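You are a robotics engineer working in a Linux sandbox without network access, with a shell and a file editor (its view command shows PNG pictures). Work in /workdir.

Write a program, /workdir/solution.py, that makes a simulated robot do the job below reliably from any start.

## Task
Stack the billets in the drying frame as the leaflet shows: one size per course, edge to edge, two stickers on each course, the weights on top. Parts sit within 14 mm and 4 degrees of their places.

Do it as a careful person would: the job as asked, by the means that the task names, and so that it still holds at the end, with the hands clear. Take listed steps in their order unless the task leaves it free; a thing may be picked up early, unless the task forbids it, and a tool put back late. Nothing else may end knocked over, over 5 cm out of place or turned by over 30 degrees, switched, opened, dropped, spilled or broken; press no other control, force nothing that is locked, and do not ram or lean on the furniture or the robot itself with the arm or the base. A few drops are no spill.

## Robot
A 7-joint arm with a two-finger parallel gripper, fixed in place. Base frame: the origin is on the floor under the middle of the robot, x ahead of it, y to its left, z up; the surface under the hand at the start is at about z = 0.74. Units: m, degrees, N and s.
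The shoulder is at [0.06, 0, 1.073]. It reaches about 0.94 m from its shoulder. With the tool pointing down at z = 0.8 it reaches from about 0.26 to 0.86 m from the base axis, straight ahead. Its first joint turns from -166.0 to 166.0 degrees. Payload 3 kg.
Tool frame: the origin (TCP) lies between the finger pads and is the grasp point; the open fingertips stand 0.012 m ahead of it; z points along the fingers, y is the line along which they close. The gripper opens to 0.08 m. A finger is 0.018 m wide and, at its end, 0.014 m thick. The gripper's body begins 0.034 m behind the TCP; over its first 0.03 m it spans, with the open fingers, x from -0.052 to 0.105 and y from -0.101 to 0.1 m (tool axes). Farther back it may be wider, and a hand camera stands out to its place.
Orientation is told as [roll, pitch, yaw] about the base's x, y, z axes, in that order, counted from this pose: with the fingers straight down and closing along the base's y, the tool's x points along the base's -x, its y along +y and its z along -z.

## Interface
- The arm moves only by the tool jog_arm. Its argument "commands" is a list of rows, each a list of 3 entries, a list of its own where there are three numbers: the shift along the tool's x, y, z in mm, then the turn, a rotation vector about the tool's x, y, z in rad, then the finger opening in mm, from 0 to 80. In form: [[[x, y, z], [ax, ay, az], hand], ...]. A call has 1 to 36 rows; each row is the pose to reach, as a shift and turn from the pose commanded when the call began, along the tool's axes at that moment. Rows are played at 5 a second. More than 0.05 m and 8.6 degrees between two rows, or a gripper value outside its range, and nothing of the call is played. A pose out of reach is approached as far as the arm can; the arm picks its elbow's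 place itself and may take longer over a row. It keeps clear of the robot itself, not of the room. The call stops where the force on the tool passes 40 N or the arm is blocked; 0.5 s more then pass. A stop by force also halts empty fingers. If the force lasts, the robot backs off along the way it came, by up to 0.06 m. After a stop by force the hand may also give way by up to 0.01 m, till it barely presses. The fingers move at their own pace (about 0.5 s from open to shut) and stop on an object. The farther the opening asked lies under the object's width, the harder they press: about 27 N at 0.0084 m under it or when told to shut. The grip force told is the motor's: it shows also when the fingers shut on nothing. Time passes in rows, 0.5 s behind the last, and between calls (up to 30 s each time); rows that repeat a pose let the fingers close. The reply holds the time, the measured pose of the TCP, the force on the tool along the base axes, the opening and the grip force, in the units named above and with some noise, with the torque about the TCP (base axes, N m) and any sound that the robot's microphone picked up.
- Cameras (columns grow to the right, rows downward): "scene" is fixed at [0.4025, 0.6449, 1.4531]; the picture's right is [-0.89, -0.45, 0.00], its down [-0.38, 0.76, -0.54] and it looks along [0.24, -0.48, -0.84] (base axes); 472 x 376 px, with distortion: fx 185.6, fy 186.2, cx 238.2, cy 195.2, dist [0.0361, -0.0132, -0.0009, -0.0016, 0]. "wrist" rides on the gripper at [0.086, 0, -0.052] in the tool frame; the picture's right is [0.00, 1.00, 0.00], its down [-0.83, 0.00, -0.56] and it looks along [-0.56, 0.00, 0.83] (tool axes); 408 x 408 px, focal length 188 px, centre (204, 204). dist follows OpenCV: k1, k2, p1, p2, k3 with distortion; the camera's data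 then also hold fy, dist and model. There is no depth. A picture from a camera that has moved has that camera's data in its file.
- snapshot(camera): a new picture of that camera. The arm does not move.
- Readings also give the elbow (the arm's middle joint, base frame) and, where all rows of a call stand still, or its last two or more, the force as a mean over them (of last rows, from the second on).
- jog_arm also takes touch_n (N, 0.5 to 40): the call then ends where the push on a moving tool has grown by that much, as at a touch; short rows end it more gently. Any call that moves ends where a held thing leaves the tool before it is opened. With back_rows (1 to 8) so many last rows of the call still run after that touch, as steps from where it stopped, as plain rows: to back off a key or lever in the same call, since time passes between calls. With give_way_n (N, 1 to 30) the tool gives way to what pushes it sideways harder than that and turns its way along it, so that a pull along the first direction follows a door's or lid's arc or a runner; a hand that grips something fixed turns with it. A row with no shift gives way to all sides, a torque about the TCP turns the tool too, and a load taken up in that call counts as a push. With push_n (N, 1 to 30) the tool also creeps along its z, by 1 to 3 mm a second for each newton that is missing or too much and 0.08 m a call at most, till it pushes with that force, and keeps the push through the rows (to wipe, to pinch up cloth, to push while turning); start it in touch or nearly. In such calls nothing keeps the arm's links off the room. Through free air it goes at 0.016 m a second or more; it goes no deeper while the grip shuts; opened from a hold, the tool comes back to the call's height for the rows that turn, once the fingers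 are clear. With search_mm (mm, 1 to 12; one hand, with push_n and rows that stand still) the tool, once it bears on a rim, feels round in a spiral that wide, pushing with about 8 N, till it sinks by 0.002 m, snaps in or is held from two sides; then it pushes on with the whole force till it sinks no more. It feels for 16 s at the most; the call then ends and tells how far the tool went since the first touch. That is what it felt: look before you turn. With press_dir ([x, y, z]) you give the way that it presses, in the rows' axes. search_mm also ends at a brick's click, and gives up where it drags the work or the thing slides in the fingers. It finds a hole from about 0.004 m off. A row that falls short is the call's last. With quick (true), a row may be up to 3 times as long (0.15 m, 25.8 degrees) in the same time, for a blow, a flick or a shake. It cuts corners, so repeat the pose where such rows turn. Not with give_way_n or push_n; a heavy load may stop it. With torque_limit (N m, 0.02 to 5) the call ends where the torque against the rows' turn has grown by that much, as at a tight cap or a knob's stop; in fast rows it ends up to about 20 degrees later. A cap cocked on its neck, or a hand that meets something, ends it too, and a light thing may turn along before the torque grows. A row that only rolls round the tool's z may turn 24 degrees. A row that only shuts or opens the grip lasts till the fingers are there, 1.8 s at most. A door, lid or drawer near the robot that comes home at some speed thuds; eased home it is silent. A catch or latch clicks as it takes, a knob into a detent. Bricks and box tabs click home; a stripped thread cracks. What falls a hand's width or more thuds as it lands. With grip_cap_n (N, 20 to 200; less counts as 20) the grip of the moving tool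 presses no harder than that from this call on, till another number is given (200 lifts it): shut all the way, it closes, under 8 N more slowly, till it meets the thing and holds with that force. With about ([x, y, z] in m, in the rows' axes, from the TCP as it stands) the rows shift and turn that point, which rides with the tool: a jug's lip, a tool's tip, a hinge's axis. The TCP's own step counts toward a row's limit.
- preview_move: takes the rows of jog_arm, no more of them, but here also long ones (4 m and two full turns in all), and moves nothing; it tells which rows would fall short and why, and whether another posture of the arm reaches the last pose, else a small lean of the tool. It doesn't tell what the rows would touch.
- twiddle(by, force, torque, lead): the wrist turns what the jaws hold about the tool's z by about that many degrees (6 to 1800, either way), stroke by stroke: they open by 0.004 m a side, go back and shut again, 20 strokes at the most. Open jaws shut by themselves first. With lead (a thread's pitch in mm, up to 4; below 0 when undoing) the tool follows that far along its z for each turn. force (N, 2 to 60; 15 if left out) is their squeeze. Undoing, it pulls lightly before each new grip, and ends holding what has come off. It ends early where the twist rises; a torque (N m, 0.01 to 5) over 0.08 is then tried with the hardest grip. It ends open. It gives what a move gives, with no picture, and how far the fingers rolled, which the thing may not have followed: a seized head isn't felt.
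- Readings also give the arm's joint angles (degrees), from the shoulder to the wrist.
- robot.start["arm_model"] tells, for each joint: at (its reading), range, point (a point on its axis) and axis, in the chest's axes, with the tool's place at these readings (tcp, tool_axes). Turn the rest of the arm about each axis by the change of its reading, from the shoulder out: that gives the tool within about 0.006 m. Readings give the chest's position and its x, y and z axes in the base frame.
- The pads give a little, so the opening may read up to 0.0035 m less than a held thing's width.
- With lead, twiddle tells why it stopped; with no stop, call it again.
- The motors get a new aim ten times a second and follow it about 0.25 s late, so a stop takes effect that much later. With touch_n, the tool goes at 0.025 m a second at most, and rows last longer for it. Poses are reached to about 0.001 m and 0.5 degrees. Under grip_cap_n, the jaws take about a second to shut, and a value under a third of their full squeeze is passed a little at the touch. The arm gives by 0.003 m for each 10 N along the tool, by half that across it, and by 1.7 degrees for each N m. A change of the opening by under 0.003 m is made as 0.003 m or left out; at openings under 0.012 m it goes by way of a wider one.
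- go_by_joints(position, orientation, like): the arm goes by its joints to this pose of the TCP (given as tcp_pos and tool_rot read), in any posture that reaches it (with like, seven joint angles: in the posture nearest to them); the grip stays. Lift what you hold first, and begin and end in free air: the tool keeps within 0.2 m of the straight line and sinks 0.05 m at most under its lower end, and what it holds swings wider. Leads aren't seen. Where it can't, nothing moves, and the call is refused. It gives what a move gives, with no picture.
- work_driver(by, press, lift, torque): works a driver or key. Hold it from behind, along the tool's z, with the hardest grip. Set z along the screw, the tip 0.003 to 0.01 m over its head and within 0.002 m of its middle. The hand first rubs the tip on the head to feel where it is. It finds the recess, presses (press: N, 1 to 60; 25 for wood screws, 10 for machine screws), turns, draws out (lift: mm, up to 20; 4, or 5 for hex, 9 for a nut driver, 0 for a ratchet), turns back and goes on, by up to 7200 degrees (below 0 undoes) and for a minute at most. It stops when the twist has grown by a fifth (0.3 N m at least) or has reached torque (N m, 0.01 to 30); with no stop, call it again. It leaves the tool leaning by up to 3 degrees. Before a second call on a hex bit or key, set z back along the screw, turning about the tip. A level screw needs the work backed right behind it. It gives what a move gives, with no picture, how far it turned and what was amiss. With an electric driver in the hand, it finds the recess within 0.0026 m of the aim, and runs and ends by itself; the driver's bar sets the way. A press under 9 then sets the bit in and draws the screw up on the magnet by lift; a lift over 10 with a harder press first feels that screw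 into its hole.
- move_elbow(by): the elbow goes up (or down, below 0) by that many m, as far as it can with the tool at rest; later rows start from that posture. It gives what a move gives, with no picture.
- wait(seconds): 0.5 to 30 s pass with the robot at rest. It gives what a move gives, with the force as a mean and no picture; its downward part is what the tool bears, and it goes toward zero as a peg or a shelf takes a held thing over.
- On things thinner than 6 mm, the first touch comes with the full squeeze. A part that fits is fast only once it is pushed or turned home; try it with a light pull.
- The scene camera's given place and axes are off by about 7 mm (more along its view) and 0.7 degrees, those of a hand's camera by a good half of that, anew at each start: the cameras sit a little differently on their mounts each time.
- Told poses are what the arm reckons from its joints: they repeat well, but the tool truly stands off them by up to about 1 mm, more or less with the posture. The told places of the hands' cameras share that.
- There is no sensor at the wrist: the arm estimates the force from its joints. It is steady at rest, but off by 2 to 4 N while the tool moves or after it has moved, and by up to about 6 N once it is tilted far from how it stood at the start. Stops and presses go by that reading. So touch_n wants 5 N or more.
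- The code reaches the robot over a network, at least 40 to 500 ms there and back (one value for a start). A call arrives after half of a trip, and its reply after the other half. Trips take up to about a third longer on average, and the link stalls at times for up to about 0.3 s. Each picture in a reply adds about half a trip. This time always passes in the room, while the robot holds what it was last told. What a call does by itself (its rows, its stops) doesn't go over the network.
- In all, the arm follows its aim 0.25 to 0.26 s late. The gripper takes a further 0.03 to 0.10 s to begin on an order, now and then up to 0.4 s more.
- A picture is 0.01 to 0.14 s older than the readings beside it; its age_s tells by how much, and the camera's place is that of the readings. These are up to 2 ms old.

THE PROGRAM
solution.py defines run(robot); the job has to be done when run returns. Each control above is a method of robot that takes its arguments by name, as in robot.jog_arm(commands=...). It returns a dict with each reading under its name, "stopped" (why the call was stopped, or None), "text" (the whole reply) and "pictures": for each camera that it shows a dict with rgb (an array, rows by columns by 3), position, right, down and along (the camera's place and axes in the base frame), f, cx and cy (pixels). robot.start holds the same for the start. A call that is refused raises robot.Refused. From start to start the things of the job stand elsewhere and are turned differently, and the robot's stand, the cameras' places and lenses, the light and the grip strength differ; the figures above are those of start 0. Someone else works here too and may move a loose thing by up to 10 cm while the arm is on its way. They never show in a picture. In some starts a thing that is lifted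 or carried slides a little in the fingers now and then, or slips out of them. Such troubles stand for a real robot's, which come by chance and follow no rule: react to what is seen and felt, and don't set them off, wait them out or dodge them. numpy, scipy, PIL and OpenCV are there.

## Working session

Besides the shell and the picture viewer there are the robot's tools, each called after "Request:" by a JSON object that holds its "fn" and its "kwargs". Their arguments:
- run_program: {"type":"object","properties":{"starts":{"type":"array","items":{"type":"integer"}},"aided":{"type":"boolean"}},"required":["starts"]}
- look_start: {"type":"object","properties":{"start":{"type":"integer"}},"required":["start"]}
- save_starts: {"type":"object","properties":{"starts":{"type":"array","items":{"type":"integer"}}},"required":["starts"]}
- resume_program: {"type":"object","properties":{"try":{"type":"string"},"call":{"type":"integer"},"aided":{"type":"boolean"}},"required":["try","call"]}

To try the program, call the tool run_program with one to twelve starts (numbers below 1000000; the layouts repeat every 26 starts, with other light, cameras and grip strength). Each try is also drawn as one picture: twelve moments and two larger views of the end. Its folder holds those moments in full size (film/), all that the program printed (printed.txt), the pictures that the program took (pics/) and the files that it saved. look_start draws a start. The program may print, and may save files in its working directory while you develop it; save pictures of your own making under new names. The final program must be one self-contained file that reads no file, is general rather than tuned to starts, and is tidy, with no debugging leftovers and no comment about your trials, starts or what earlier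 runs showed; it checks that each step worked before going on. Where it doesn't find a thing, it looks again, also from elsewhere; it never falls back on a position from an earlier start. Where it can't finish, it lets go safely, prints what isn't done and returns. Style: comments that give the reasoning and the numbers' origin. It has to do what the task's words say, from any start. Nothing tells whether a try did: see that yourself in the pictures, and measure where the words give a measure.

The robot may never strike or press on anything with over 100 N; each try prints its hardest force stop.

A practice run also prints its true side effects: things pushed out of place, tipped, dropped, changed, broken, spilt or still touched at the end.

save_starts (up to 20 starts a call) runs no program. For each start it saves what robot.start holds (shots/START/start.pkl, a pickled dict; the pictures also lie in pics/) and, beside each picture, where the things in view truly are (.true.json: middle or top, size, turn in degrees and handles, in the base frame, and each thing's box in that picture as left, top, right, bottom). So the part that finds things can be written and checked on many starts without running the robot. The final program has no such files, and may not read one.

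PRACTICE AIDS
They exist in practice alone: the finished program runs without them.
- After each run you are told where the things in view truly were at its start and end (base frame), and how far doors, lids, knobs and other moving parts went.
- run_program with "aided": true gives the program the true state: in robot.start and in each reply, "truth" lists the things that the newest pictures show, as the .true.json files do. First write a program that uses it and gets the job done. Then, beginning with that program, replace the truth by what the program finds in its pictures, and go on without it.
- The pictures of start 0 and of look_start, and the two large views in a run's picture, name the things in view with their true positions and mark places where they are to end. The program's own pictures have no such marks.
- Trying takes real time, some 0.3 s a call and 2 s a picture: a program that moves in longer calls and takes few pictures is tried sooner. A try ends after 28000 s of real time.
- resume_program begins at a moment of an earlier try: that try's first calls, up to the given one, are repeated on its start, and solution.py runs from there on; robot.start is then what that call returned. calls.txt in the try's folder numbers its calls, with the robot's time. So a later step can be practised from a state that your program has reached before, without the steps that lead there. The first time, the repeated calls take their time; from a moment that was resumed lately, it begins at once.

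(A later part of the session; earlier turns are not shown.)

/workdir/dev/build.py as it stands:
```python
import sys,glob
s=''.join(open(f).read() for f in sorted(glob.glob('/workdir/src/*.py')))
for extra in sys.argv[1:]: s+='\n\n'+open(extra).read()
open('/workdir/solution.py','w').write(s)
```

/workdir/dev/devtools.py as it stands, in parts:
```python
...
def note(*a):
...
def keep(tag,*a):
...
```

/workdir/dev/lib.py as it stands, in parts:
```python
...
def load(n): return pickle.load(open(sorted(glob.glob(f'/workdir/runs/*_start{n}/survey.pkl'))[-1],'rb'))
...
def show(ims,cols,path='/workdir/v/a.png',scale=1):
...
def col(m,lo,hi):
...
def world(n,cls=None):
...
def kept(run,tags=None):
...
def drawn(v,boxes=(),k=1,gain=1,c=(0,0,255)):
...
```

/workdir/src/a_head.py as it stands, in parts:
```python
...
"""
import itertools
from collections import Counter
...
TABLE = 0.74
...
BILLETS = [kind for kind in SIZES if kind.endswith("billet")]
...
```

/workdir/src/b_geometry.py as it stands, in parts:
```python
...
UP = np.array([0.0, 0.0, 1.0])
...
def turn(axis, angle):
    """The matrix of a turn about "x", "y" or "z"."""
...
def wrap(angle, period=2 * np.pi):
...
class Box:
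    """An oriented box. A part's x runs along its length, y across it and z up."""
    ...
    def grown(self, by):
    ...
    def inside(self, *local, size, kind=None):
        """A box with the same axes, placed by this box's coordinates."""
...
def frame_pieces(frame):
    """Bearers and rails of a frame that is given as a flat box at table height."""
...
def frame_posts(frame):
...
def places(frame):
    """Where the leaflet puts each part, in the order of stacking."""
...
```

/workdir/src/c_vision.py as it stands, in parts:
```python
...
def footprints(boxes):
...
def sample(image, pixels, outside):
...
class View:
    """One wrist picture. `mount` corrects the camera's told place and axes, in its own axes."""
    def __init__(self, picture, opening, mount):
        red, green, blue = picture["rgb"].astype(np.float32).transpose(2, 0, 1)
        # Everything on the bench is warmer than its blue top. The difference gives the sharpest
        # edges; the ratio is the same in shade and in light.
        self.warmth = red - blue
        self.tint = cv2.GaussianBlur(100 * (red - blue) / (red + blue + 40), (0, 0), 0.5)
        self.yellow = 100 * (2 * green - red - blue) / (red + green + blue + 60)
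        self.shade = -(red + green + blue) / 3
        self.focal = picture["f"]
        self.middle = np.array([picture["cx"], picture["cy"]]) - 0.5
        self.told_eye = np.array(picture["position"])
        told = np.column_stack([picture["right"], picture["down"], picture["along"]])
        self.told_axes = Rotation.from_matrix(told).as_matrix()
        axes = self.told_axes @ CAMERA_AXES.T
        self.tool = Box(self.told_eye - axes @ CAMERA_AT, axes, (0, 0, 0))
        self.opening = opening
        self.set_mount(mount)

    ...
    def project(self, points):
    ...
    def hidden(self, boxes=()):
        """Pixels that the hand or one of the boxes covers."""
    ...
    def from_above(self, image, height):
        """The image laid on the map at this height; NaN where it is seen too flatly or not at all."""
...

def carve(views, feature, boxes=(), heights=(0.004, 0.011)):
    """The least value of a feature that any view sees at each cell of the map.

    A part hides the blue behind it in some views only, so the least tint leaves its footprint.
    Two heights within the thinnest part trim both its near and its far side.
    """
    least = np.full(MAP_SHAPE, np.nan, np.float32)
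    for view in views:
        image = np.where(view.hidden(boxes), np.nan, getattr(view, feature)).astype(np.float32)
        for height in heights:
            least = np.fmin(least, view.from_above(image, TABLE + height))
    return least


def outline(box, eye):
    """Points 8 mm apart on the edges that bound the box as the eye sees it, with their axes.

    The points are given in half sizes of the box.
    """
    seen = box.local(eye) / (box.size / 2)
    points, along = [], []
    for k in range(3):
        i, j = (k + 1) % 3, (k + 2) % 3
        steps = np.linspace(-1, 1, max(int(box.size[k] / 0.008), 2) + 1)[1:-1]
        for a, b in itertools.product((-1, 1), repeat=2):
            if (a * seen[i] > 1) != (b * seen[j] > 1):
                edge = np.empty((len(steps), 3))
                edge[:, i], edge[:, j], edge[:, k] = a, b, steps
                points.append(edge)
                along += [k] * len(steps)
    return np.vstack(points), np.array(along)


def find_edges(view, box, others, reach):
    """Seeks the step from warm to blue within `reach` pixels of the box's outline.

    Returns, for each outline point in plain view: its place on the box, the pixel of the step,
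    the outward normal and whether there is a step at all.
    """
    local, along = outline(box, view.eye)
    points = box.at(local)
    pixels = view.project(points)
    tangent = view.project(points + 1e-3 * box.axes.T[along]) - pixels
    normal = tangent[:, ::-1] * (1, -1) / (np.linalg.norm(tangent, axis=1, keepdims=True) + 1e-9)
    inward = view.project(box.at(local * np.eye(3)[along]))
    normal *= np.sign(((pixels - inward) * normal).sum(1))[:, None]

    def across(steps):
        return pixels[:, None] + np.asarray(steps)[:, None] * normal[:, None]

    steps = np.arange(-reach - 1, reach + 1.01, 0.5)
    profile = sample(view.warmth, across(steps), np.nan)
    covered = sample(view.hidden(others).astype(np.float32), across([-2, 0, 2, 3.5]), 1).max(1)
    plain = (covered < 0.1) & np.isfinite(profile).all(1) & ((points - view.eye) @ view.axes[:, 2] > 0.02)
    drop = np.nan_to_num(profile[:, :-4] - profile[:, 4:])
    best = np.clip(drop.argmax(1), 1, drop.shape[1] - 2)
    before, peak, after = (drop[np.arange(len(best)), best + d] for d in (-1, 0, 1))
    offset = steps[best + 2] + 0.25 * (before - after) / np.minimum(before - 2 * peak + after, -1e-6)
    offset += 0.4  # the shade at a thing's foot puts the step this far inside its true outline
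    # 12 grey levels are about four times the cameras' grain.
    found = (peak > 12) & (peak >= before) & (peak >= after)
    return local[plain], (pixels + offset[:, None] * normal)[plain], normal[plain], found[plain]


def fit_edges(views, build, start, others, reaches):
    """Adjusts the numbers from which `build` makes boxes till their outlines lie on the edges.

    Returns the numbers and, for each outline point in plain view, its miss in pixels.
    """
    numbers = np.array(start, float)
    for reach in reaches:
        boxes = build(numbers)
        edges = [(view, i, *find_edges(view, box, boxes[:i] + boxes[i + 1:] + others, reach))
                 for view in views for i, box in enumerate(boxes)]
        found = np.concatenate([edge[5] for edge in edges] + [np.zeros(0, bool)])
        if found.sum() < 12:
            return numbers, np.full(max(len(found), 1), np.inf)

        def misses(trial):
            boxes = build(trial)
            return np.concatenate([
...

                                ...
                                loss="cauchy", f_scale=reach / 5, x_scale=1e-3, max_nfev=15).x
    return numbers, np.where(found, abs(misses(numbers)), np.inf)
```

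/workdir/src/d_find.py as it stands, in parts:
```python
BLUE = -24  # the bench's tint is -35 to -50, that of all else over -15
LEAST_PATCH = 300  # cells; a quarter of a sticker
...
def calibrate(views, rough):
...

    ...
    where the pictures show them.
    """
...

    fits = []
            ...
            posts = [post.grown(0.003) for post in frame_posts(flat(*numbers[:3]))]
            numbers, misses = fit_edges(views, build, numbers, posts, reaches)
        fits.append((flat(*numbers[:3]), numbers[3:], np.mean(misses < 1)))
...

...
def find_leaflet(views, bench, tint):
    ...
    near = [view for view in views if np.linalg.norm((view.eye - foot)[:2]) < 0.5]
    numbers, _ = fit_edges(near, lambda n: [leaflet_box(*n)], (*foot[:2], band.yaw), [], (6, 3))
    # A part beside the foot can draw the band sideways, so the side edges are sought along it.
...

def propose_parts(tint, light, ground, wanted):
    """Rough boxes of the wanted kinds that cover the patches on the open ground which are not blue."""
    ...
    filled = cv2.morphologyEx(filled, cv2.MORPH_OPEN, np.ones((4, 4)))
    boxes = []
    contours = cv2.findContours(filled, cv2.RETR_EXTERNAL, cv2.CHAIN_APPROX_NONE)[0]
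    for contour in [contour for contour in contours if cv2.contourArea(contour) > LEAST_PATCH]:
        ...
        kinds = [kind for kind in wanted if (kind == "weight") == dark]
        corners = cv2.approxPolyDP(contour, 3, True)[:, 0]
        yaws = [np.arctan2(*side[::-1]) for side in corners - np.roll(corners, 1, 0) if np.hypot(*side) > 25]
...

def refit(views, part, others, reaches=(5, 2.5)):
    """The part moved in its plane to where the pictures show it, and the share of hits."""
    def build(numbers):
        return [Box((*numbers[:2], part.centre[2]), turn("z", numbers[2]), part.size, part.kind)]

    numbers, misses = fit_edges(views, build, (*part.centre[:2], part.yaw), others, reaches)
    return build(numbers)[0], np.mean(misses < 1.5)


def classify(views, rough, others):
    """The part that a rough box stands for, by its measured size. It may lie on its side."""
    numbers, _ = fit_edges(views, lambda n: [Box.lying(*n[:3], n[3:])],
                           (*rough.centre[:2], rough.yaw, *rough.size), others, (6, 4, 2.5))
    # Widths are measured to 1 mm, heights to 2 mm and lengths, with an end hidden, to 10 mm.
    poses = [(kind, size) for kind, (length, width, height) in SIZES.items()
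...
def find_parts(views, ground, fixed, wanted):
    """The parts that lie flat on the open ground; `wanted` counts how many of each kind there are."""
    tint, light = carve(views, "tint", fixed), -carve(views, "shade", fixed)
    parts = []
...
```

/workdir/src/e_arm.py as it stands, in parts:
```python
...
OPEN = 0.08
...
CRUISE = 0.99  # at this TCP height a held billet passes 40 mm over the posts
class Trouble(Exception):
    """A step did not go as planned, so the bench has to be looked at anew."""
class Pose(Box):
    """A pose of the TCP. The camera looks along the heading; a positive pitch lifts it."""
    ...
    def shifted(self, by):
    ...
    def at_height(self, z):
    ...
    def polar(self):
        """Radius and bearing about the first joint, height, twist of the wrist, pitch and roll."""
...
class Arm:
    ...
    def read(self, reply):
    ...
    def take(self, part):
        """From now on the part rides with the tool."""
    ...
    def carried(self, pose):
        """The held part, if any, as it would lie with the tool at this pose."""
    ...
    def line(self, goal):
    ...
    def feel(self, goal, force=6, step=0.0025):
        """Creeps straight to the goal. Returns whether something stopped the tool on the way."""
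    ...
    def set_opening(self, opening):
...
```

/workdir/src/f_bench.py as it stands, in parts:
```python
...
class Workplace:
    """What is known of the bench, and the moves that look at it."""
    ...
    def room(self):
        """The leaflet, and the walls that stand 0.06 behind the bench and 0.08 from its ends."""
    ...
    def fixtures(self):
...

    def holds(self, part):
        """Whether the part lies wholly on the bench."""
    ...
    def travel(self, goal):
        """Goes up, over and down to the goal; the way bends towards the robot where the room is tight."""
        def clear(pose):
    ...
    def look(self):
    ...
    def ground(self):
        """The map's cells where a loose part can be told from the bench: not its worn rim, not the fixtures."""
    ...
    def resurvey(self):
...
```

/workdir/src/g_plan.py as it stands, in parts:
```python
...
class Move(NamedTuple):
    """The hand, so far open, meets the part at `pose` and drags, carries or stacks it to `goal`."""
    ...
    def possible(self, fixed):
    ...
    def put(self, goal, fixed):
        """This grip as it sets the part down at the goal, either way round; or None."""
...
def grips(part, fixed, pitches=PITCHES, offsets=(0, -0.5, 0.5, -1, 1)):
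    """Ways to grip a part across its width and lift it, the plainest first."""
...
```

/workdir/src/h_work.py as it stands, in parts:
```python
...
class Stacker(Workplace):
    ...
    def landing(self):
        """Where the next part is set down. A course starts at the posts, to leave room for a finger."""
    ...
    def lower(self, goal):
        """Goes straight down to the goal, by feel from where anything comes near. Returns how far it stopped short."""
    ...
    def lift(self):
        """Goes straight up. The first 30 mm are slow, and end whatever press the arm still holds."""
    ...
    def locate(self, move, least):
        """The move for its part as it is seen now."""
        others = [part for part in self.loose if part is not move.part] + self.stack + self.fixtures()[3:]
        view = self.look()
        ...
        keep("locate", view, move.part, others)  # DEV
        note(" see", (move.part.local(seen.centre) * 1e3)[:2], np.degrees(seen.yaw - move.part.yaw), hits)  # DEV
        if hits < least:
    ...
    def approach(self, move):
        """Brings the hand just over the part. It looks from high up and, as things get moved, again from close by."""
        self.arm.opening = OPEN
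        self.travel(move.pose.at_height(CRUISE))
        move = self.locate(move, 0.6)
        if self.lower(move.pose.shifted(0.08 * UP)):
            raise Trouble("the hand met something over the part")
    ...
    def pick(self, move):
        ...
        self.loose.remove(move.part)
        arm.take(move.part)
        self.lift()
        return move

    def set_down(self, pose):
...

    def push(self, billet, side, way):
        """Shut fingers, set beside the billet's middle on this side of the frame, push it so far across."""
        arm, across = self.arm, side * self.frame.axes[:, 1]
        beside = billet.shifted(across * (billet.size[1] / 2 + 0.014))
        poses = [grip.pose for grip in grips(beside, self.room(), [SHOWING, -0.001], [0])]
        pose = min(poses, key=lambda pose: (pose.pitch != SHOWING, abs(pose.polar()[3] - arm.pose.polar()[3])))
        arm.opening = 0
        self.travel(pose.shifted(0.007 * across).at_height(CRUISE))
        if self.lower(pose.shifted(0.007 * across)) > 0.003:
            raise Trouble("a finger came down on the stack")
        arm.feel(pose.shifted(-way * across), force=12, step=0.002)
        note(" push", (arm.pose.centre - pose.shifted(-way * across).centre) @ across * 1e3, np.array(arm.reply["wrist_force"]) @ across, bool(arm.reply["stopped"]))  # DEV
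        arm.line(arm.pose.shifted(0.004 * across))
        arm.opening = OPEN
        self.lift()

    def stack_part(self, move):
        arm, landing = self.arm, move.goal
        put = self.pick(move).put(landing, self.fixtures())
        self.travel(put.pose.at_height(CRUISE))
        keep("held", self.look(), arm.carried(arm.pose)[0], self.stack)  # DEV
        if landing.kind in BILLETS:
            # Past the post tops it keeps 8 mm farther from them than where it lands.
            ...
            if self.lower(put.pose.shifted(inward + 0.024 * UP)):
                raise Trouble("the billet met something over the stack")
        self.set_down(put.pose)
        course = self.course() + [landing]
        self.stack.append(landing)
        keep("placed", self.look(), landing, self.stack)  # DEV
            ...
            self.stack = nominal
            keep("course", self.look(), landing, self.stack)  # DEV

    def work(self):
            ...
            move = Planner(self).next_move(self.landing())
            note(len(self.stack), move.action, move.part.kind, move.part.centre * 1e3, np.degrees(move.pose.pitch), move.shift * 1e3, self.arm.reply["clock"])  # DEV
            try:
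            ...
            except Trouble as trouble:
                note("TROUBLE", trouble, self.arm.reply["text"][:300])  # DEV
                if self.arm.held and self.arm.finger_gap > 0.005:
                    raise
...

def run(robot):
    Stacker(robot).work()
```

```bash
cd /workdir && cat runs/017_start0/log.txt | cut -c1-330
```

```text
survey 0.90 {}
0 stack square billet (457.6 -206.5 755.0) -7.0 (0.00 0.00 0.00) 76.4 see (0.22 0.22) 0.23 1.0 see (-0.01 -0.49) -0.14 1.0 grip 34.8 27.3 down (0.04 -0.21 0.24)
1 carry weight (696.2 56.5 747.0) 14.0 (0.00 0.00 0.00) 125.9 see (0.27 -0.80) -0.05 0.98 see (0.55 -0.04) 0.06 0.92 grip 24.8 27.2 down (-0.09 -0.46 -0.02)
1 drag weight (761.7 51.7 747.0) 12.0 (-36.7 41.0 0.00) 167.0 see (0.05 0.53) -0.01 1.0 see (0.27 -0.13) -0.02 1.0 top (0.00 -0.19 1.0) dragged (5.2 -1.7 -0.30) (5.1 -4.6 17.6) None
1 stack square billet (405.2 326.0 755.0) 0.00 (0.00 0.00 0.00) 195.5 see (0.18 -0.29) 0.08 1.0 see (-0.05 -0.56) -0.01 0.98 grip 34.8 26.9 down (0.10 -0.19 0.50) push -0.15 1.2 False
TROUBLE stopped in row 3: the force on the tool passed its limit at 43 N (the readings are from after the stop); the commanded pose is now the measured one clock: 258.9
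tcp_pos: [0.5303, 0.0654, 0.8073]
tool_rot: [1.0, 22.0, 0.2]
wrist_force: [1.4, 2.1, 1.0]
moment: [-0.24, 0.19, 0.05]
finger_gap: 0.0653
gripper_force: 0.0
joint angles: [0.2, 25.0, 6.6, 125.5, 0.8, 51.4, 6.1]
elbow: [0.2681, 0.0101, 1.325]
joints allow a turn about the tool's z of: [12
resurvey {} ()
2 carry weight (726.8 91.8 747.0) 14.0 (0.00 0.00 0.00) 307.1 see (-0.43 0.30) 0.08 0.82 see (-0.21 -0.24) 0.01 0.65 grip 24.8 27.2 down (-0.12 0.24 0.28)
2 stack square billet (426.1 484.9 755.0) 0.00 (0.00 0.00 0.00) 353.0 see (-0.12 -0.27) -0.02 1.0 see (-1.6 -0.49) 0.05 1.0 grip 34.8 26.8 down (-0.53 0.02 4.5) push 0.17 3.5 False
3 stack square billet (410.8 -542.5 755.0) 0.00 (0.00 0.00 0.00) 411.0 see (-0.33 -1.6) -0.19 0.91 see (-1.4 0.24) 0.19 0.92 grip 34.8 26.9
TROUBLE the billet met something over the stack clock: 444.3
tcp_pos: [0.5298, 0.0938, 0.8253]
tool_rot: [-0.4, -0.2, -1.2]
wrist_force: [-0.3, -0.3, 1.9]
moment: [-0.06, 0.14, 0.01]
finger_gap: 0.0348
gripper_force: 26.9
joint angles: [6.7, 16.0, 4.1, 141.3, -3.9, 22.7, 15.5]
elbow: [0.224, 0.025, 1.3538]
joints allow a turn about the tool's z o
```

```bash
cd /workdir && python - <<'E'
p='/workdir/src/h_work.py';s=open(p).read()
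s=s.replace('''        arm.opening = OPEN
        self.lift()

    def stack_part''','''        self.lift()

    def stack_part''')
s=s.replace('''            keep("course", self.look(), landing, self.stack)  # DEV''','''            arm.set_opening(OPEN); self.travel(Pose((*self.frame.centre[:2], 1.0), arm.pose.heading, 0.2)); keep("course", self.look(), landing, self.stack)  # DEV''')
open(p,'w').write(s)
E
python dev/build.py dev/devtools.py
```

```text
(no output)
```

Request:
{"fn": "run_program", "kwargs": {"starts": [0], "aided": true}}

```text
start 0: the program crashed; ended at 774 s after 378 calls; force stops 1, the hardest at 40 N; side effects: ds weight2 is still touched; picture: runs/018_start0/film.png
truly, at the start (base frame, m): drying frame middle [0.529, 0.06, 0.83], turned -91.0 degrees; short square billet middle [0.404, 0.327, 0.755], turned -94.0 degrees; short square billet middle [0.424, 0.486, 0.755], turned -88.0 degrees; short square billet middle [0.457, -0.205, 0.755], turned -87.0 degrees; short square billet middle [0.439, -0.355, 0.755], turned -90.0 degrees; short square billet middle [0.412, -0.542, 0.755], turned -81.0 degrees; short sticker middle [0.656, 0.343, 0.748], turned 139.0 degrees; short sticker middle [0.63, -0.21, 0.748], turned 1.0 degrees; short narrow billet middle [0.402, 0.405, 0.752], turned -90.0 degrees; short narrow billet middle [0.462, 0.652, 0.752], turned -86.0 degrees; short narrow billet middle [0.436, -0.139, 0.752], turned -88.0 degrees; short narrow billet middle [0.527, -0.416, 0.752], turned -91.0 degrees; short sticker middle [0.691, 0.486, 0.748], turned 93.0 degrees; short sticker middle [0.8, -0.298, 0.748], turned -177.0 degrees; short wide billet middle [0.31, 0.105, 0.749], turned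 7.0 degrees; short wide billet middle [0.479, 0.57, 0.749], turned -89.0 degrees
truly, at the end (base frame, m): drying frame middle [0.529, 0.06, 0.83], turned -91.0 degrees; short square billet middle [0.53, 0.016, 0.785], turned -91.0 degrees; short square billet middle [0.531, 0.051, 0.785], turned 89.0 degrees; short square billet middle [0.527, -0.019, 0.785], turned -91.0 degrees; short square billet middle [0.532, 0.137, 0.785], turned -91.0 degrees; short square billet middle [0.531, 0.086, 0.785], turned -91.0 degrees; short sticker middle [0.656, 0.343, 0.748], turned 139.0 degrees; short sticker middle [0.63, -0.21, 0.748], turned 1.0 degrees; short narrow billet middle [0.402, 0.405, 0.752], turned -90.0 degrees; short narrow billet middle [0.462, 0.652, 0.752], turned -86.0 degrees; short narrow billet middle [0.436, -0.139, 0.752], turned -88.0 degrees; short narrow billet middle [0.527, -0.416, 0.752], turned -91.0 degrees; short sticker middle [0.691, 0.486, 0.748], turned 93.0 degrees; short sticker middle [0.8, -0.298, 0.748], turned -177.0 degrees; short wide billet middle [0.31, 0.105, 0.749], turned 7.0 degrees; short wide billet middle [0.479, 0.57, 0.749], turned -89.0 degrees
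Traceback (most recent call last):
  File "solution.py", line 1220, in run
    Stacker(robot).work()
    ~~~~~~~~~~~~~~~~~~~^^
  File "solution.py", line 1207, in work
    {"drag": self.drag, "carry": self.carry, "stack": self.stack_part}[move.action](move)
    ~~~~~~~~~~~~~~~~~~~~~~~~~~~~~~~~~~~~~~~~~~~~~~~~~~~~~~~~~~~~~~~~~~~~~~~~~~~~~~~^^^^^^
  File "solution.py", line 1188, in stack_part
    self.set_down(put.pose)
    ~~~~~~~~~~~~~^^^^^^^^^^
  File "solution.py", line 1136, in set_down
    raise Trouble("the part did not come to rest where it should")
<run_path>.Trouble: the part did not come to rest where it should
```

```bash
cd /workdir && cat runs/018_start0/log.txt | sed 's/(0.00 0.00 0.00)//; s/ billet//' | cut -c1-220
```

```text
survey 0.90 {}
0 stack square (457.6 -206.5 755.0) -7.0  75.5 see (0.10 0.17) 0.23 1.0 see (-0.05 -0.37) -0.17 0.98 grip 34.8 26.9 down (0.34 -0.67 0.44)
1 carry weight (696.1 56.5 747.0) 14.0  122.7 see (-0.00 0.72) -0.07 0.98 see (-0.85 0.11) 0.11 0.90 grip 24.8 26.1 down (0.80 -0.17 2.2)
1 drag weight (761.8 51.8 747.0) 12.0 (-36.6 41.0 0.00) 163.2 see (0.15 -0.56) -0.08 1.0 see (-0.31 0.06) 0.13 1.0 top (0.13 -0.75 1.2) dragged (5.4 -0.03 -0.40) (6.5 -1.1 16.7) None
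1 stack square (405.3 326.0 755.0) 0.00  190.5 see (0.16 0.44) 0.15 1.0 see (-2.0 -0.51) -0.07 1.0 grip 34.8 26.5 down (0.39 0.06 0.40) push 0.10 3.0 False
2 carry weight (731.1 92.6 747.0) 14.0  249.1 see (-0.01 2.1) 0.26 0.84 see (0.05 0.36) 0.09 0.71 grip 24.8 26.9 down (-0.22 -0.17 0.38)
2 stack square (426.1 485.1 755.0) 0.00  288.6 see (0.54 0.42) -0.25 0.97 see (-0.77 -0.50) 0.19 1.0 grip 34.8 26.1 down (0.95 0.16 0.30) push 0.51 1.0 False
3 stack square (410.9 -542.7 755.0) 0.00  355.5 see (-0.07 -1.8) -0.23 0.88 see (-1.7 0.99) 0.17 0.91 grip 34.8 26.8 down (0.71 -0.33 1.6) push -0.80 2.5 False
4 carry weight (398.0 -213.8 747.0) 0.00  418.6 see (1.1 -1.3) -0.30 0.61 see (-1.3 0.21) 0.04 0.64 grip 24.8 26.6
TROUBLE stopped in row 5: the held thing left the tool; the commanded pose is now the measured one clock: 442.6
tcp_pos: [0.3976, -0.2149, 0.8988]
tool_rot: [-0.1, -0.1, -0.5]
wrist_force: [0.5, 0.3, -1.4]
moment: [-0.07, 0.15, 0.11]
finger_gap: 0.0
gripper_force: 18.5
joint angles: [1.0, -7.5, -35.0, 156.0, -8.7, 30.3, -25.8]
elbow: [0.086, -0.0471, 1.395]
joints allow a turn about the tool's z 
resurvey {'weight': 1} ((weight (398.1 -233.0) 14.0))
4 drag weight (398.1 -233.0 747.0) 0.00 (-23.4 18.8 0.00) 487.3 see (0.47 0.19) -0.07 0.59
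TROUBLE a weight is not where it was clock: 500.9
tcp_pos: [0.3989, -0.2346, 0.9889]
tool_rot: [0.1, 0.2, 95.8]
wrist_force: [0.9, -0.5, -0.4]
moment: [0.12, 0.14, 0.09]
finger_gap: 0.0801
gripper_force: 0.1
joint angles: [-11.6, -18.1, -23.3, 149.9, -10.0, 47.2, -122.9]
elbow: [0.0272, -0.0271, 1.397]
joints allow a turn about the too
resurvey {'weight': 1} ((sticker (379.2 332.5) 16.0))
4 drag weight (398.1 -233.1 747.0) 0.00 (-23.4 18.8 0.00) 546.9 see (-0.27 0.06) 0.24 0.88 see (0.56 -0.54) -0.15 0.57 top (0.55 0.46 1.0) dragged (3.1 -2.8 -0.40) (5.7 -5.2 17.5) None
4 carry weight (377.4 -216.7 747.0) 0.00  579.0 see (0.93 -1.00) -0.06 0.79 see (0.23 0.24) -0.06 0.66 grip 24.8 26.9 down (0.12 0.69 4.6)
4 drag wide (439.0 -292.7 749.0) 0.00 (0.02 30.0 0.00) 624.3 see (-0.27 0.16) 0.01 1.0 see (0.36 -0.45) -359.9 0.98 top (0.40 0.39 0.20) dragged (0.38 -2.2 -0.20) (-0.20 -5.6 8.0) None
4 stack square (438.2 -357.3 755.0) 0.00  658.0 see (-0.41 0.15) -0.02 1.0 see (1.3 -0.11) -0.16 0.98 grip 34.8 27.2 down (0.96 -0.03 -0.30) push 21.9 0.10 True push 13.1 -0.91 True
5 stack sticker (379.2 332.5 748.0) 22.0  739.0 see (-1.1 -0.27) 0.01 0.96 see (-1.1 -0.45) -0.08 0.94 grip 24.8 27.1
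TROUBLE the part did not come to rest where it should clock: 773.6
tcp_pos: [0.4286, 0.0624, 0.9356]
tool_rot: [0.1, 21.9, 88.8]
wrist_force: [-1.0, -1.0, -6.2]
moment: [0.2, 0.01, 0.26]
finger_gap: 0.0248
gripper_force: 26.6
joint angles: [25.5, -12.6, -8.9, 154.2, -30.4, 49.8, -49.7]
elbow: [0.0751, -0.007, 1.3991]
joints allow a turn about the tool'
```

```bash
cd /workdir && python - <<'E'
exec(open('dev/lib.py').read())
ims=[]
for t,a,w in kept('018',('locate',)):
    if a[1].kind=='weight': ims.append(drawn(a[0],[a[1]]))
print(len(ims))
H=[drawn(a[0],[a[1]]) for t,a,w in kept('018',('held','placed'))]
show([ims[i] for i in (0,1,6,7)]+[H[i] for i in (4,5,9,10)],4)
E
```

```text
13
```

View /workdir/v/a.png

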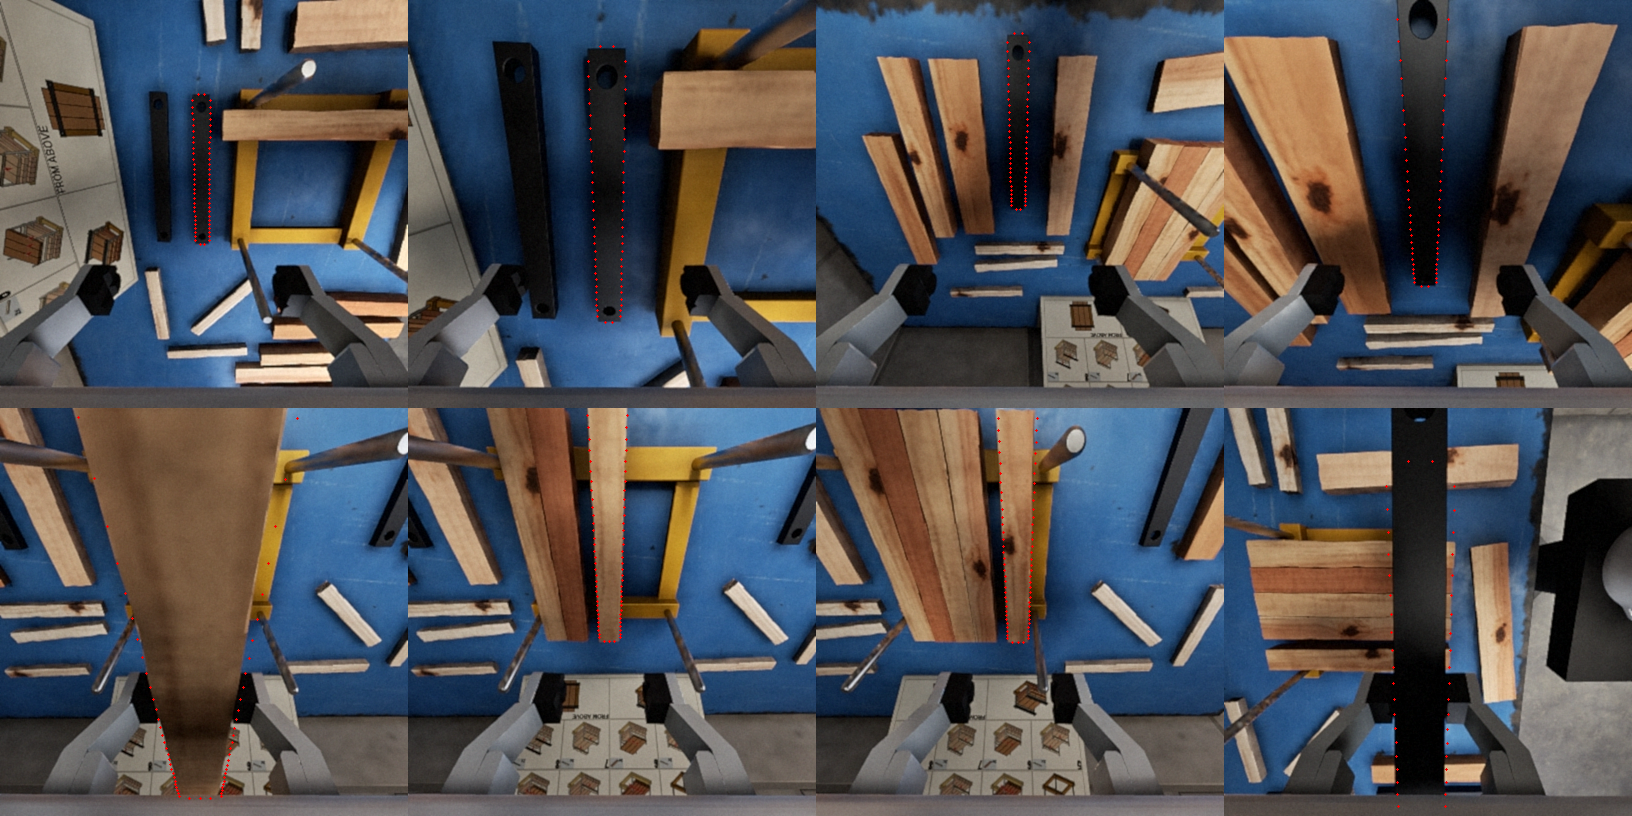

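```bash
cd /workdir && python - <<'E'
p='/workdir/src/c_vision.py';s=open(p).read()
s=s.replace('''        self.shade = -(red + green + blue) / 3
''','''        # Red against the bench's own blue: about 1 on wood and 0.2 on steel.
        self.light = np.minimum(red / np.percentile(blue[self.tint <= np.percentile(self.tint, 15)], 50), 1)
        self.colours = [red, green, blue]
''')
old=s[s.index("def carve("):s.index("def outline(")]
new='''def maps(views, feature, boxes=(), heights=(0.004, 0.011)):
    """A feature as each view sees it at these heights over the bench, but for what the boxes hide."""
    for view in views:
        image = np.where(view.hidden(boxes), np.nan, getattr(view, feature)).astype(np.float32)
        for height in heights:
            yield view.from_above(image, TABLE + height)


def carve(*arguments, **options):
    """The least value that any view sees at each cell of the map.

    A part hides the blue behind it in some views only, so the least tint leaves its footprint.
    Two heights within the thinnest part trim both its near and its far side.
    """
    return functools.reduce(np.fmin, maps(*arguments, **options))


def blend(*arguments, **options):
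    """The mean over the views at each cell of the map: it evens out glare and the arm's shadow."""
    total = count = 0
    for laid in maps(*arguments, **options):
        total, count = total + np.nan_to_num(laid), count + np.isfinite(laid)
    return (total / np.maximum(count, 1)).astype(np.float32)


'''
s=s.replace(old,new)
s=s.replace('''    tangent = view.project(points + 1e-3 * box.axes.T[along]) - pixels
    normal = tangent[:, ::-1] * (1, -1) / (np.linalg.norm(tangent, axis=1, keepdims=True) + 1e-9)
''','''    tangent = view.project(points + 1e-3 * box.axes.T[along]) - pixels
    tangent /= np.linalg.norm(tangent, axis=1, keepdims=True) + 1e-9
    normal = tangent[:, ::-1] * (1, -1)
''')
s=s.replace('''    profile = sample(view.warmth, across(steps), np.nan)
''','''    profile = np.mean([sample(view.warmth, across(steps) + k * tangent[:, None], np.nan) for k in (-1.5, 0, 1.5)], axis=0)
''')
s=s.replace('''    # 12 grey levels are about four times the cameras' grain.
    found = (peak > 12) & (peak >= before) & (peak >= after)''','''    # 5 grey levels stand out of the grain; scratches and shadows dim the blue by less than a fifth.
    blue = -np.nan_to_num(profile[np.arange(len(best)), best + 4])
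    found = (peak > np.maximum(5, 0.2 * blue)) & (peak >= before) & (peak >= after)''')
open(p,'w').write(s)
p='/workdir/src/a_head.py';s=open(p).read()
s=s.replace("import itertools","import functools\nimport itertools")
open(p,'w').write(s)
p='/workdir/src/d_find.py';s=open(p).read()
old=s[s.index("    boxes = []\n    contours"):s.index("        corners = cv2.approxPolyDP")]
new='''    # Steel is what is dark over a patch larger than any knot in the wood.
    steel = np.zeros_like(filled)
    cv2.drawContours(steel, patches(cv2.morphologyEx(filled & (light < 0.42), cv2.MORPH_OPEN, np.ones((6, 6)))), -1, 1, -1)
    wood = cv2.morphologyEx(filled & (cv2.dilate(steel, np.ones((3, 3))) == 0), cv2.MORPH_OPEN, np.ones((4, 4)))
    boxes = []
    for dark, contour in [(dark, contour) for dark, mask in ((True, steel), (False, wood)) for contour in patches(mask)]:
        # A box gains by this patch and loses by blue; hidden ground and other patches hardly count.
        gain = np.where(ground, np.clip(3 * (over / level - 0.5), -1, -0.1), -0.1).astype(np.float32)
        cv2.drawContours(gain, [contour], 0, 1, -1)
        kinds = [kind for kind in wanted if (kind == "weight") == dark]
'''
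s=s.replace(old,new)
s=s.replace('''def propose_parts(''','''def patches(mask):
    contours = cv2.findContours(mask, cv2.RETR_EXTERNAL, cv2.CHAIN_APPROX_NONE)[0]
    return [contour for contour in contours if cv2.contourArea(contour) > LEAST_PATCH]


def propose_parts(''')
s=s.replace('''-carve(views, "shade", fixed)''','''blend(views, "light", fixed, [0.014])''')
open(p,'w').write(s)
E
cat > /tmp/t.py <<'E'
exec(open('/workdir/dev/lib.py').read())
out=[]
for t,a,w in kept('018',('locate',)):
    v,p,o=a;s,h=refit([v],p,o,(8,4,2.5))
    bad=[refit([v],p.shifted(p.axes@d),o,(8,4,2.5))[1] for d in((0,.03,0),(.05,0,0))]
    out.append('%s %.2f(%.1f %.1f)'%(p.kind[:3],h,*bad))
print(' '.join(out))
ims=[]
for t,(V,before,stack),(frame,bench,leaf,loose) in kept('018',('resurvey',)):
    w=Workplace.__new__(Workplace);w.frame,w.bench,w.leaflet=frame,bench,leaf
    fixed=[post.grown(0.003) for post in frame_posts(frame)]+frame_pieces(frame)+[leaf]+stack
    wanted=Counter(p.kind for p in places(frame)[len(stack):])
    P=find_parts(V,w.ground()&~footprints(stack),fixed,wanted);print(wanted-Counter(p.kind for p in P),len(P),[p.centre.round(3) for p in P if p.kind=='weight'])
    ims+=[col(blend(V,'light',fixed,[.014]),0,1)[250:1000,330:750],col(carve(V,'tint',fixed),-50,30)[250:1000,330:750]]
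show(ims,4)
E
python /tmp/t.py
```

```text
squ 1.00(0.0 0.9) squ 0.98(0.0 0.9) wei 1.00(0.0 0.7) wei 0.97(0.0 0.8) wei 1.00(0.0 0.8) wei 1.00(0.0 0.8) squ 1.00(0.0 0.9) squ 1.00(0.0 0.9) wei 0.98(0.0 0.7) wei 0.87(0.0 0.7) squ 0.97(0.0 0.8) squ 1.00(0.0 0.8) squ 0.88(0.0 0.6) squ 0.91(0.0 0.7) wei 0.87(0.0 0.7) wei 0.79(0.0 0.6) wei 0.89(0.0 0.6) wei 1.00(0.0 0.8) wei 0.68(0.0 0.5) wei 0.95(0.0 0.8) wei 0.86(0.0 0.8) wid 1.00(0.0 0.7) wid 0.98(0.0 0.7) squ 1.00(0.0 0.9) squ 0.98(0.0 0.9) sti 0.96(0.0 0.7) sti 0.96(0.0 0.8)
Counter({'weight': 1}) 16 [array([ 0.398, -0.233,  0.747])]
Counter({'weight': 1}) 16 [array([ 0.398, -0.233,  0.747])]
```

View /workdir/v/a.png

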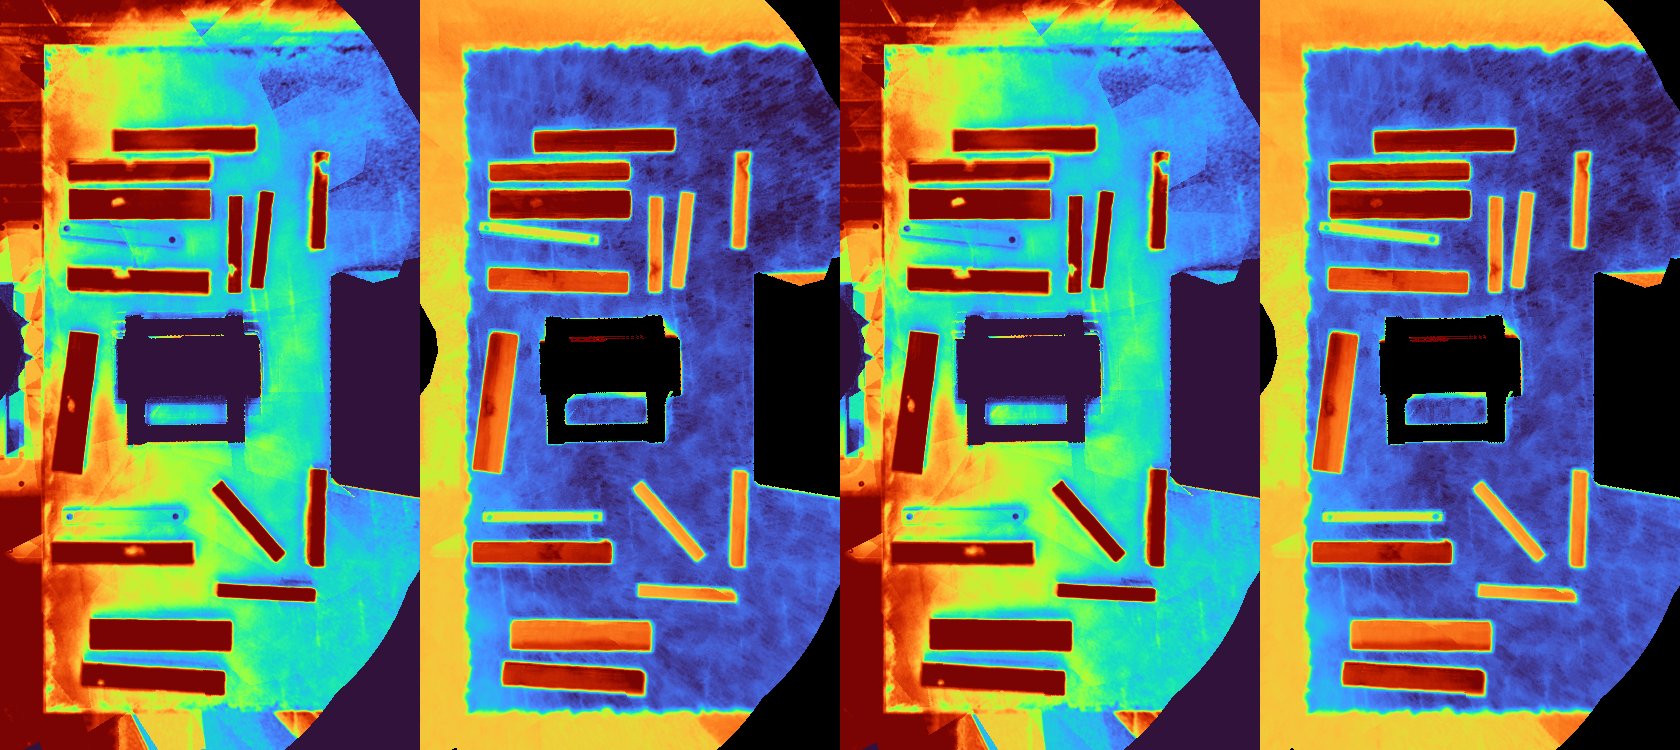

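```bash
cd /workdir && cat > /tmp/t.py <<'E'
exec(open('/workdir/dev/lib.py').read())
from multiprocessing import Pool
def stat(V,parts):
    T=carve(V,'tint');L=blend(V,'light',[],[.014]);M=blend(V,'tint',[],[.014]);base=np.median(T[T<BLUE]);o=[]
    for p in parts:
        if p.kind in('weight','sticker'):
            m=footprints([p.grown((-.02,-.006,0))]);o.append((p.kind=='weight',np.median(L[m]),np.percentile(L[m],90 if p.kind=='weight' else 25),np.nanmedian(T[m]),np.median(M[m]),base))
    return o
def f(n):
    w=world(n);return stat([View(y['pic'],.08,w.mount) for y in load(n)],w.loose)
with Pool(2) as p: R=np.array(sum(p.map(f,range(26)),[]))
for k in (1,0):
    print(k);print(np.percentile(R[R[:,0]==k][:,1:],[0,3,50,97,100],axis=0).round(2))
t,(V,b,s),_=next(kept('018',('resurvey',)));print(np.array(stat(V,b)).round(2))
E
OMP_NUM_THREADS=1 python /tmp/t.py
```

```text
1
[[  0.09   0.1  -14.67 -11.05 -49.84]
 [  0.1    0.12 -13.9   -8.17 -48.68]
 [  0.16   0.19  -6.88  -1.16 -44.16]
 [  0.22   0.29  -1.78   2.83 -40.88]
 [  0.25   0.31  -0.99   4.19 -40.59]]
0
[[  0.97   0.93  -1.31  -0.37 -49.84]
 [  1.     0.95  -0.26   0.34 -49.84]
 [  1.     1.     5.1    7.25 -44.16]
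 [  1.     1.    11.74  13.72 -40.59]
 [  1.     1.    15.34  17.01 -40.59]]
[[  0.     1.     1.     7.77   9.74 -42.9 ]
 [  0.     1.     1.     6.51   9.15 -42.9 ]
 [  0.     1.     1.     9.27  12.39 -42.9 ]
 [  0.     1.     0.99   9.84  12.02 -42.9 ]
 [  0.     1.     1.     7.42   8.72 -42.9 ]
 [  0.     1.     0.97  10.64  13.69 -42.9 ]
 [  1.     0.48   0.61  -2.49   0.51 -42.9 ]]
```

```bash
cd /workdir && python - <<'E'
p='/workdir/src/d_find.py';s=open(p).read()
s=s.replace("light < 0.42","light < 0.78")
s=s.replace("# Steel is what is dark over a patch larger than any knot in the wood.","# Steel is what is dark (0.6 at most, with its sheen) over a patch larger than any knot in the wood.")
old=s[s.index("def refit("):s.index("def classify(")]
new='''def refit(views, part, others, reaches=(5, 2.5)):
    """The part moved in its plane to where the pictures show it, and the share of hits.

    A part that lies off along its length still shows its sides, so an end in view has to show too.
    """
    def build(numbers):
        return [Box((*numbers[:2], part.centre[2]), turn("z", numbers[2]), part.size, part.kind)]

    numbers, misses, ends = fit_edges(views, build, (*part.centre[:2], part.yaw), others, reaches)
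    no_end = ends.sum() > 2 and misses[ends].min() > 2
    return build(numbers)[0], 0 if no_end else np.mean(misses < 1.5)


'''
s=s.replace(old,new)
s=s.replace("numbers, misses = fit_edges","numbers, misses, _ = fit_edges").replace("numbers, _ = fit_edges","numbers, *_ = fit_edges")
open(p,'w').write(s)
p='/workdir/src/c_vision.py';s=open(p).read()
s=s.replace("Returns the numbers and, for each outline point in plain view, its miss in pixels.","Returns the numbers and, for each outline point in plain view, its miss in pixels and whether\n    it lies on an end.")
s=s.replace("return numbers, np.full(max(len(found), 1), np.inf)","return numbers, np.array([np.inf]), np.array([False])")
s=s.replace("    return numbers, np.where(found, abs(misses(numbers)), np.inf)","    ends = np.concatenate([abs(edge[2][:, 0]) == 1 for edge in edges])\n    return numbers, np.where(found, abs(misses(numbers)), np.inf), ends")
open(p,'w').write(s)

p='/workdir/src/f_bench.py';s=open(p).read()
s=s.replace('''    def holds(self''','''    def clutter(self):
        """What hides the blue round a loose part: the fixtures, the stack, and the bench's worn rim."""
        depth, width = self.bench.size[:2] / 2 - 0.025
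        rims = [self.bench.inside(-depth - 0.1, 0, 0, size=(0.2, 2, 0))]
        rims += [self.bench.inside(0, side * (width + 0.1), 0, size=(1, 0.2, 0)) for side in (-1, 1)]
        posts = [post.grown(0.003) for post in frame_posts(self.frame)]
        return rims + posts + frame_pieces(self.frame) + self.stack + [self.leaflet]

    def holds(self''')
open(p,'w').write(s)

p='/workdir/src/h_work.py';s=open(p).read()
s=s.replace("+ self.stack + self.fixtures()[3:]","+ self.clutter()")
old=s[s.index("    def push(self"):s.index("    def stack_part")]
new='''    def push(self, billet, side, way):
        """A finger, set beside the billet's middle on this side of the frame, pushes it so far across."""
        arm, across = self.arm, side * self.frame.axes[:, 1]
        # Shut fingers are stiffer, but beside the posts only an open hand keeps the camera clear.
        options = []
        for opening in (0, OPEN):
            beside = billet.shifted(across * (billet.size[1] / 2 + 0.007 + 0.014 + opening / 2))
            for grip in sorted(grips(beside, self.room(), [0], [0]), key=lambda grip: abs(grip.pose.polar()[3] - arm.pose.polar()[3])):
                options.append(Move("drag", beside, grip.pose, opening, beside.shifted(-(way + 0.007) * across)))
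        move = next((move for move in options if move.possible(self.room() + frame_posts(self.frame))), None)
        if not move:
            raise Trouble("there is no room to push the billet")
        arm.opening = move.opening
        self.travel(move.pose.at_height(CRUISE))
        if self.lower(move.pose) > 0.003:
            raise Trouble("a finger came down on the stack")
        arm.feel(move.pose.shifted(move.shift), force=12, step=0.002)
        note(" push", (arm.pose.centre - move.pose.shifted(move.shift).centre) @ across * 1e3, np.array(arm.reply["wrist_force"]) @ across, bool(arm.reply["stopped"]))  # DEV
        arm.line(arm.pose.shifted(0.004 * across))
        self.lift()

'''
s=s.replace(old,new)
s=s.replace('''        arm.take(move.part)
''','''        arm.take(move.part)
        self.taken = move
        if move.part.kind not in BILLETS: keep("gripped", self.look(), arm.carried(arm.pose)[0], self.stack)  # DEV
''')
s=s.replace('''                raise Trouble("the billet met something over the stack")
''','''                raise Trouble("the billet met something over the stack")
        if landing.kind == "weight":  # DEV
            note(" thread", self.lower(put.pose.shifted(0.021 * UP)), arm.reply["wrist_force"]); keep("thread", self.look(), arm.carried(arm.pose)[0], self.stack)  # DEV
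''')
old=s[s.index('                if self.arm.held and'):s.index("def run(")]
new='''                self.recover()

    def recover(self):
        """Frees the hand, puts a held part back where it came from, and maps the bench anew."""
        arm = self.arm
        if arm.held and arm.finger_gap < 0.008:
            arm.held = None
        elif not arm.held and arm.finger_gap > arm.opening + 0.003:
            arm.set_opening(arm.finger_gap + 0.006)
        self.lift()
        if arm.held:
            self.travel(self.taken.pose.at_height(CRUISE))
            self.lower(self.taken.pose)
            arm.set_opening(arm.finger_gap + 0.005)
            arm.held = None
            self.lift()
        arm.opening = OPEN
        self.resurvey()
        self.troubles = getattr(self, "troubles", 0) + 1  # DEV
        if self.troubles > 5: raise SystemExit  # DEV


'''
s=s.replace(old,new)
s=s.replace('''note("TROUBLE", trouble, self.arm.reply["text"][:300])''','''note("TROUBLE", str(trouble)[:60], self.arm.pose.centre * 1e3, self.arm.reply["wrist_force"], self.arm.reply["clock"], [k for k in self.arm.reply["text"].split("\\n") if "heard" in k or "sound" in k or "reach" in k])''')
s=s.replace('''note(len(self.stack), move.action, move.part.kind, move.part.centre * 1e3, np.degrees(move.pose.pitch), move.shift * 1e3, self.arm.reply["clock"])''','''note(len(self.stack), move.action, move.part.kind[:3], tuple(int(v * 1e3) for v in move.part.centre[:2]), round(np.degrees(move.pose.pitch)), "t%d" % self.arm.reply["clock"])''')
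s=s.replace("np.degrees(seen.yaw - move.part.yaw)","np.degrees(wrap(seen.yaw - move.part.yaw))")
open(p,'w').write(s)
E
python dev/build.py dev/devtools.py
```

```text
(no output)
```

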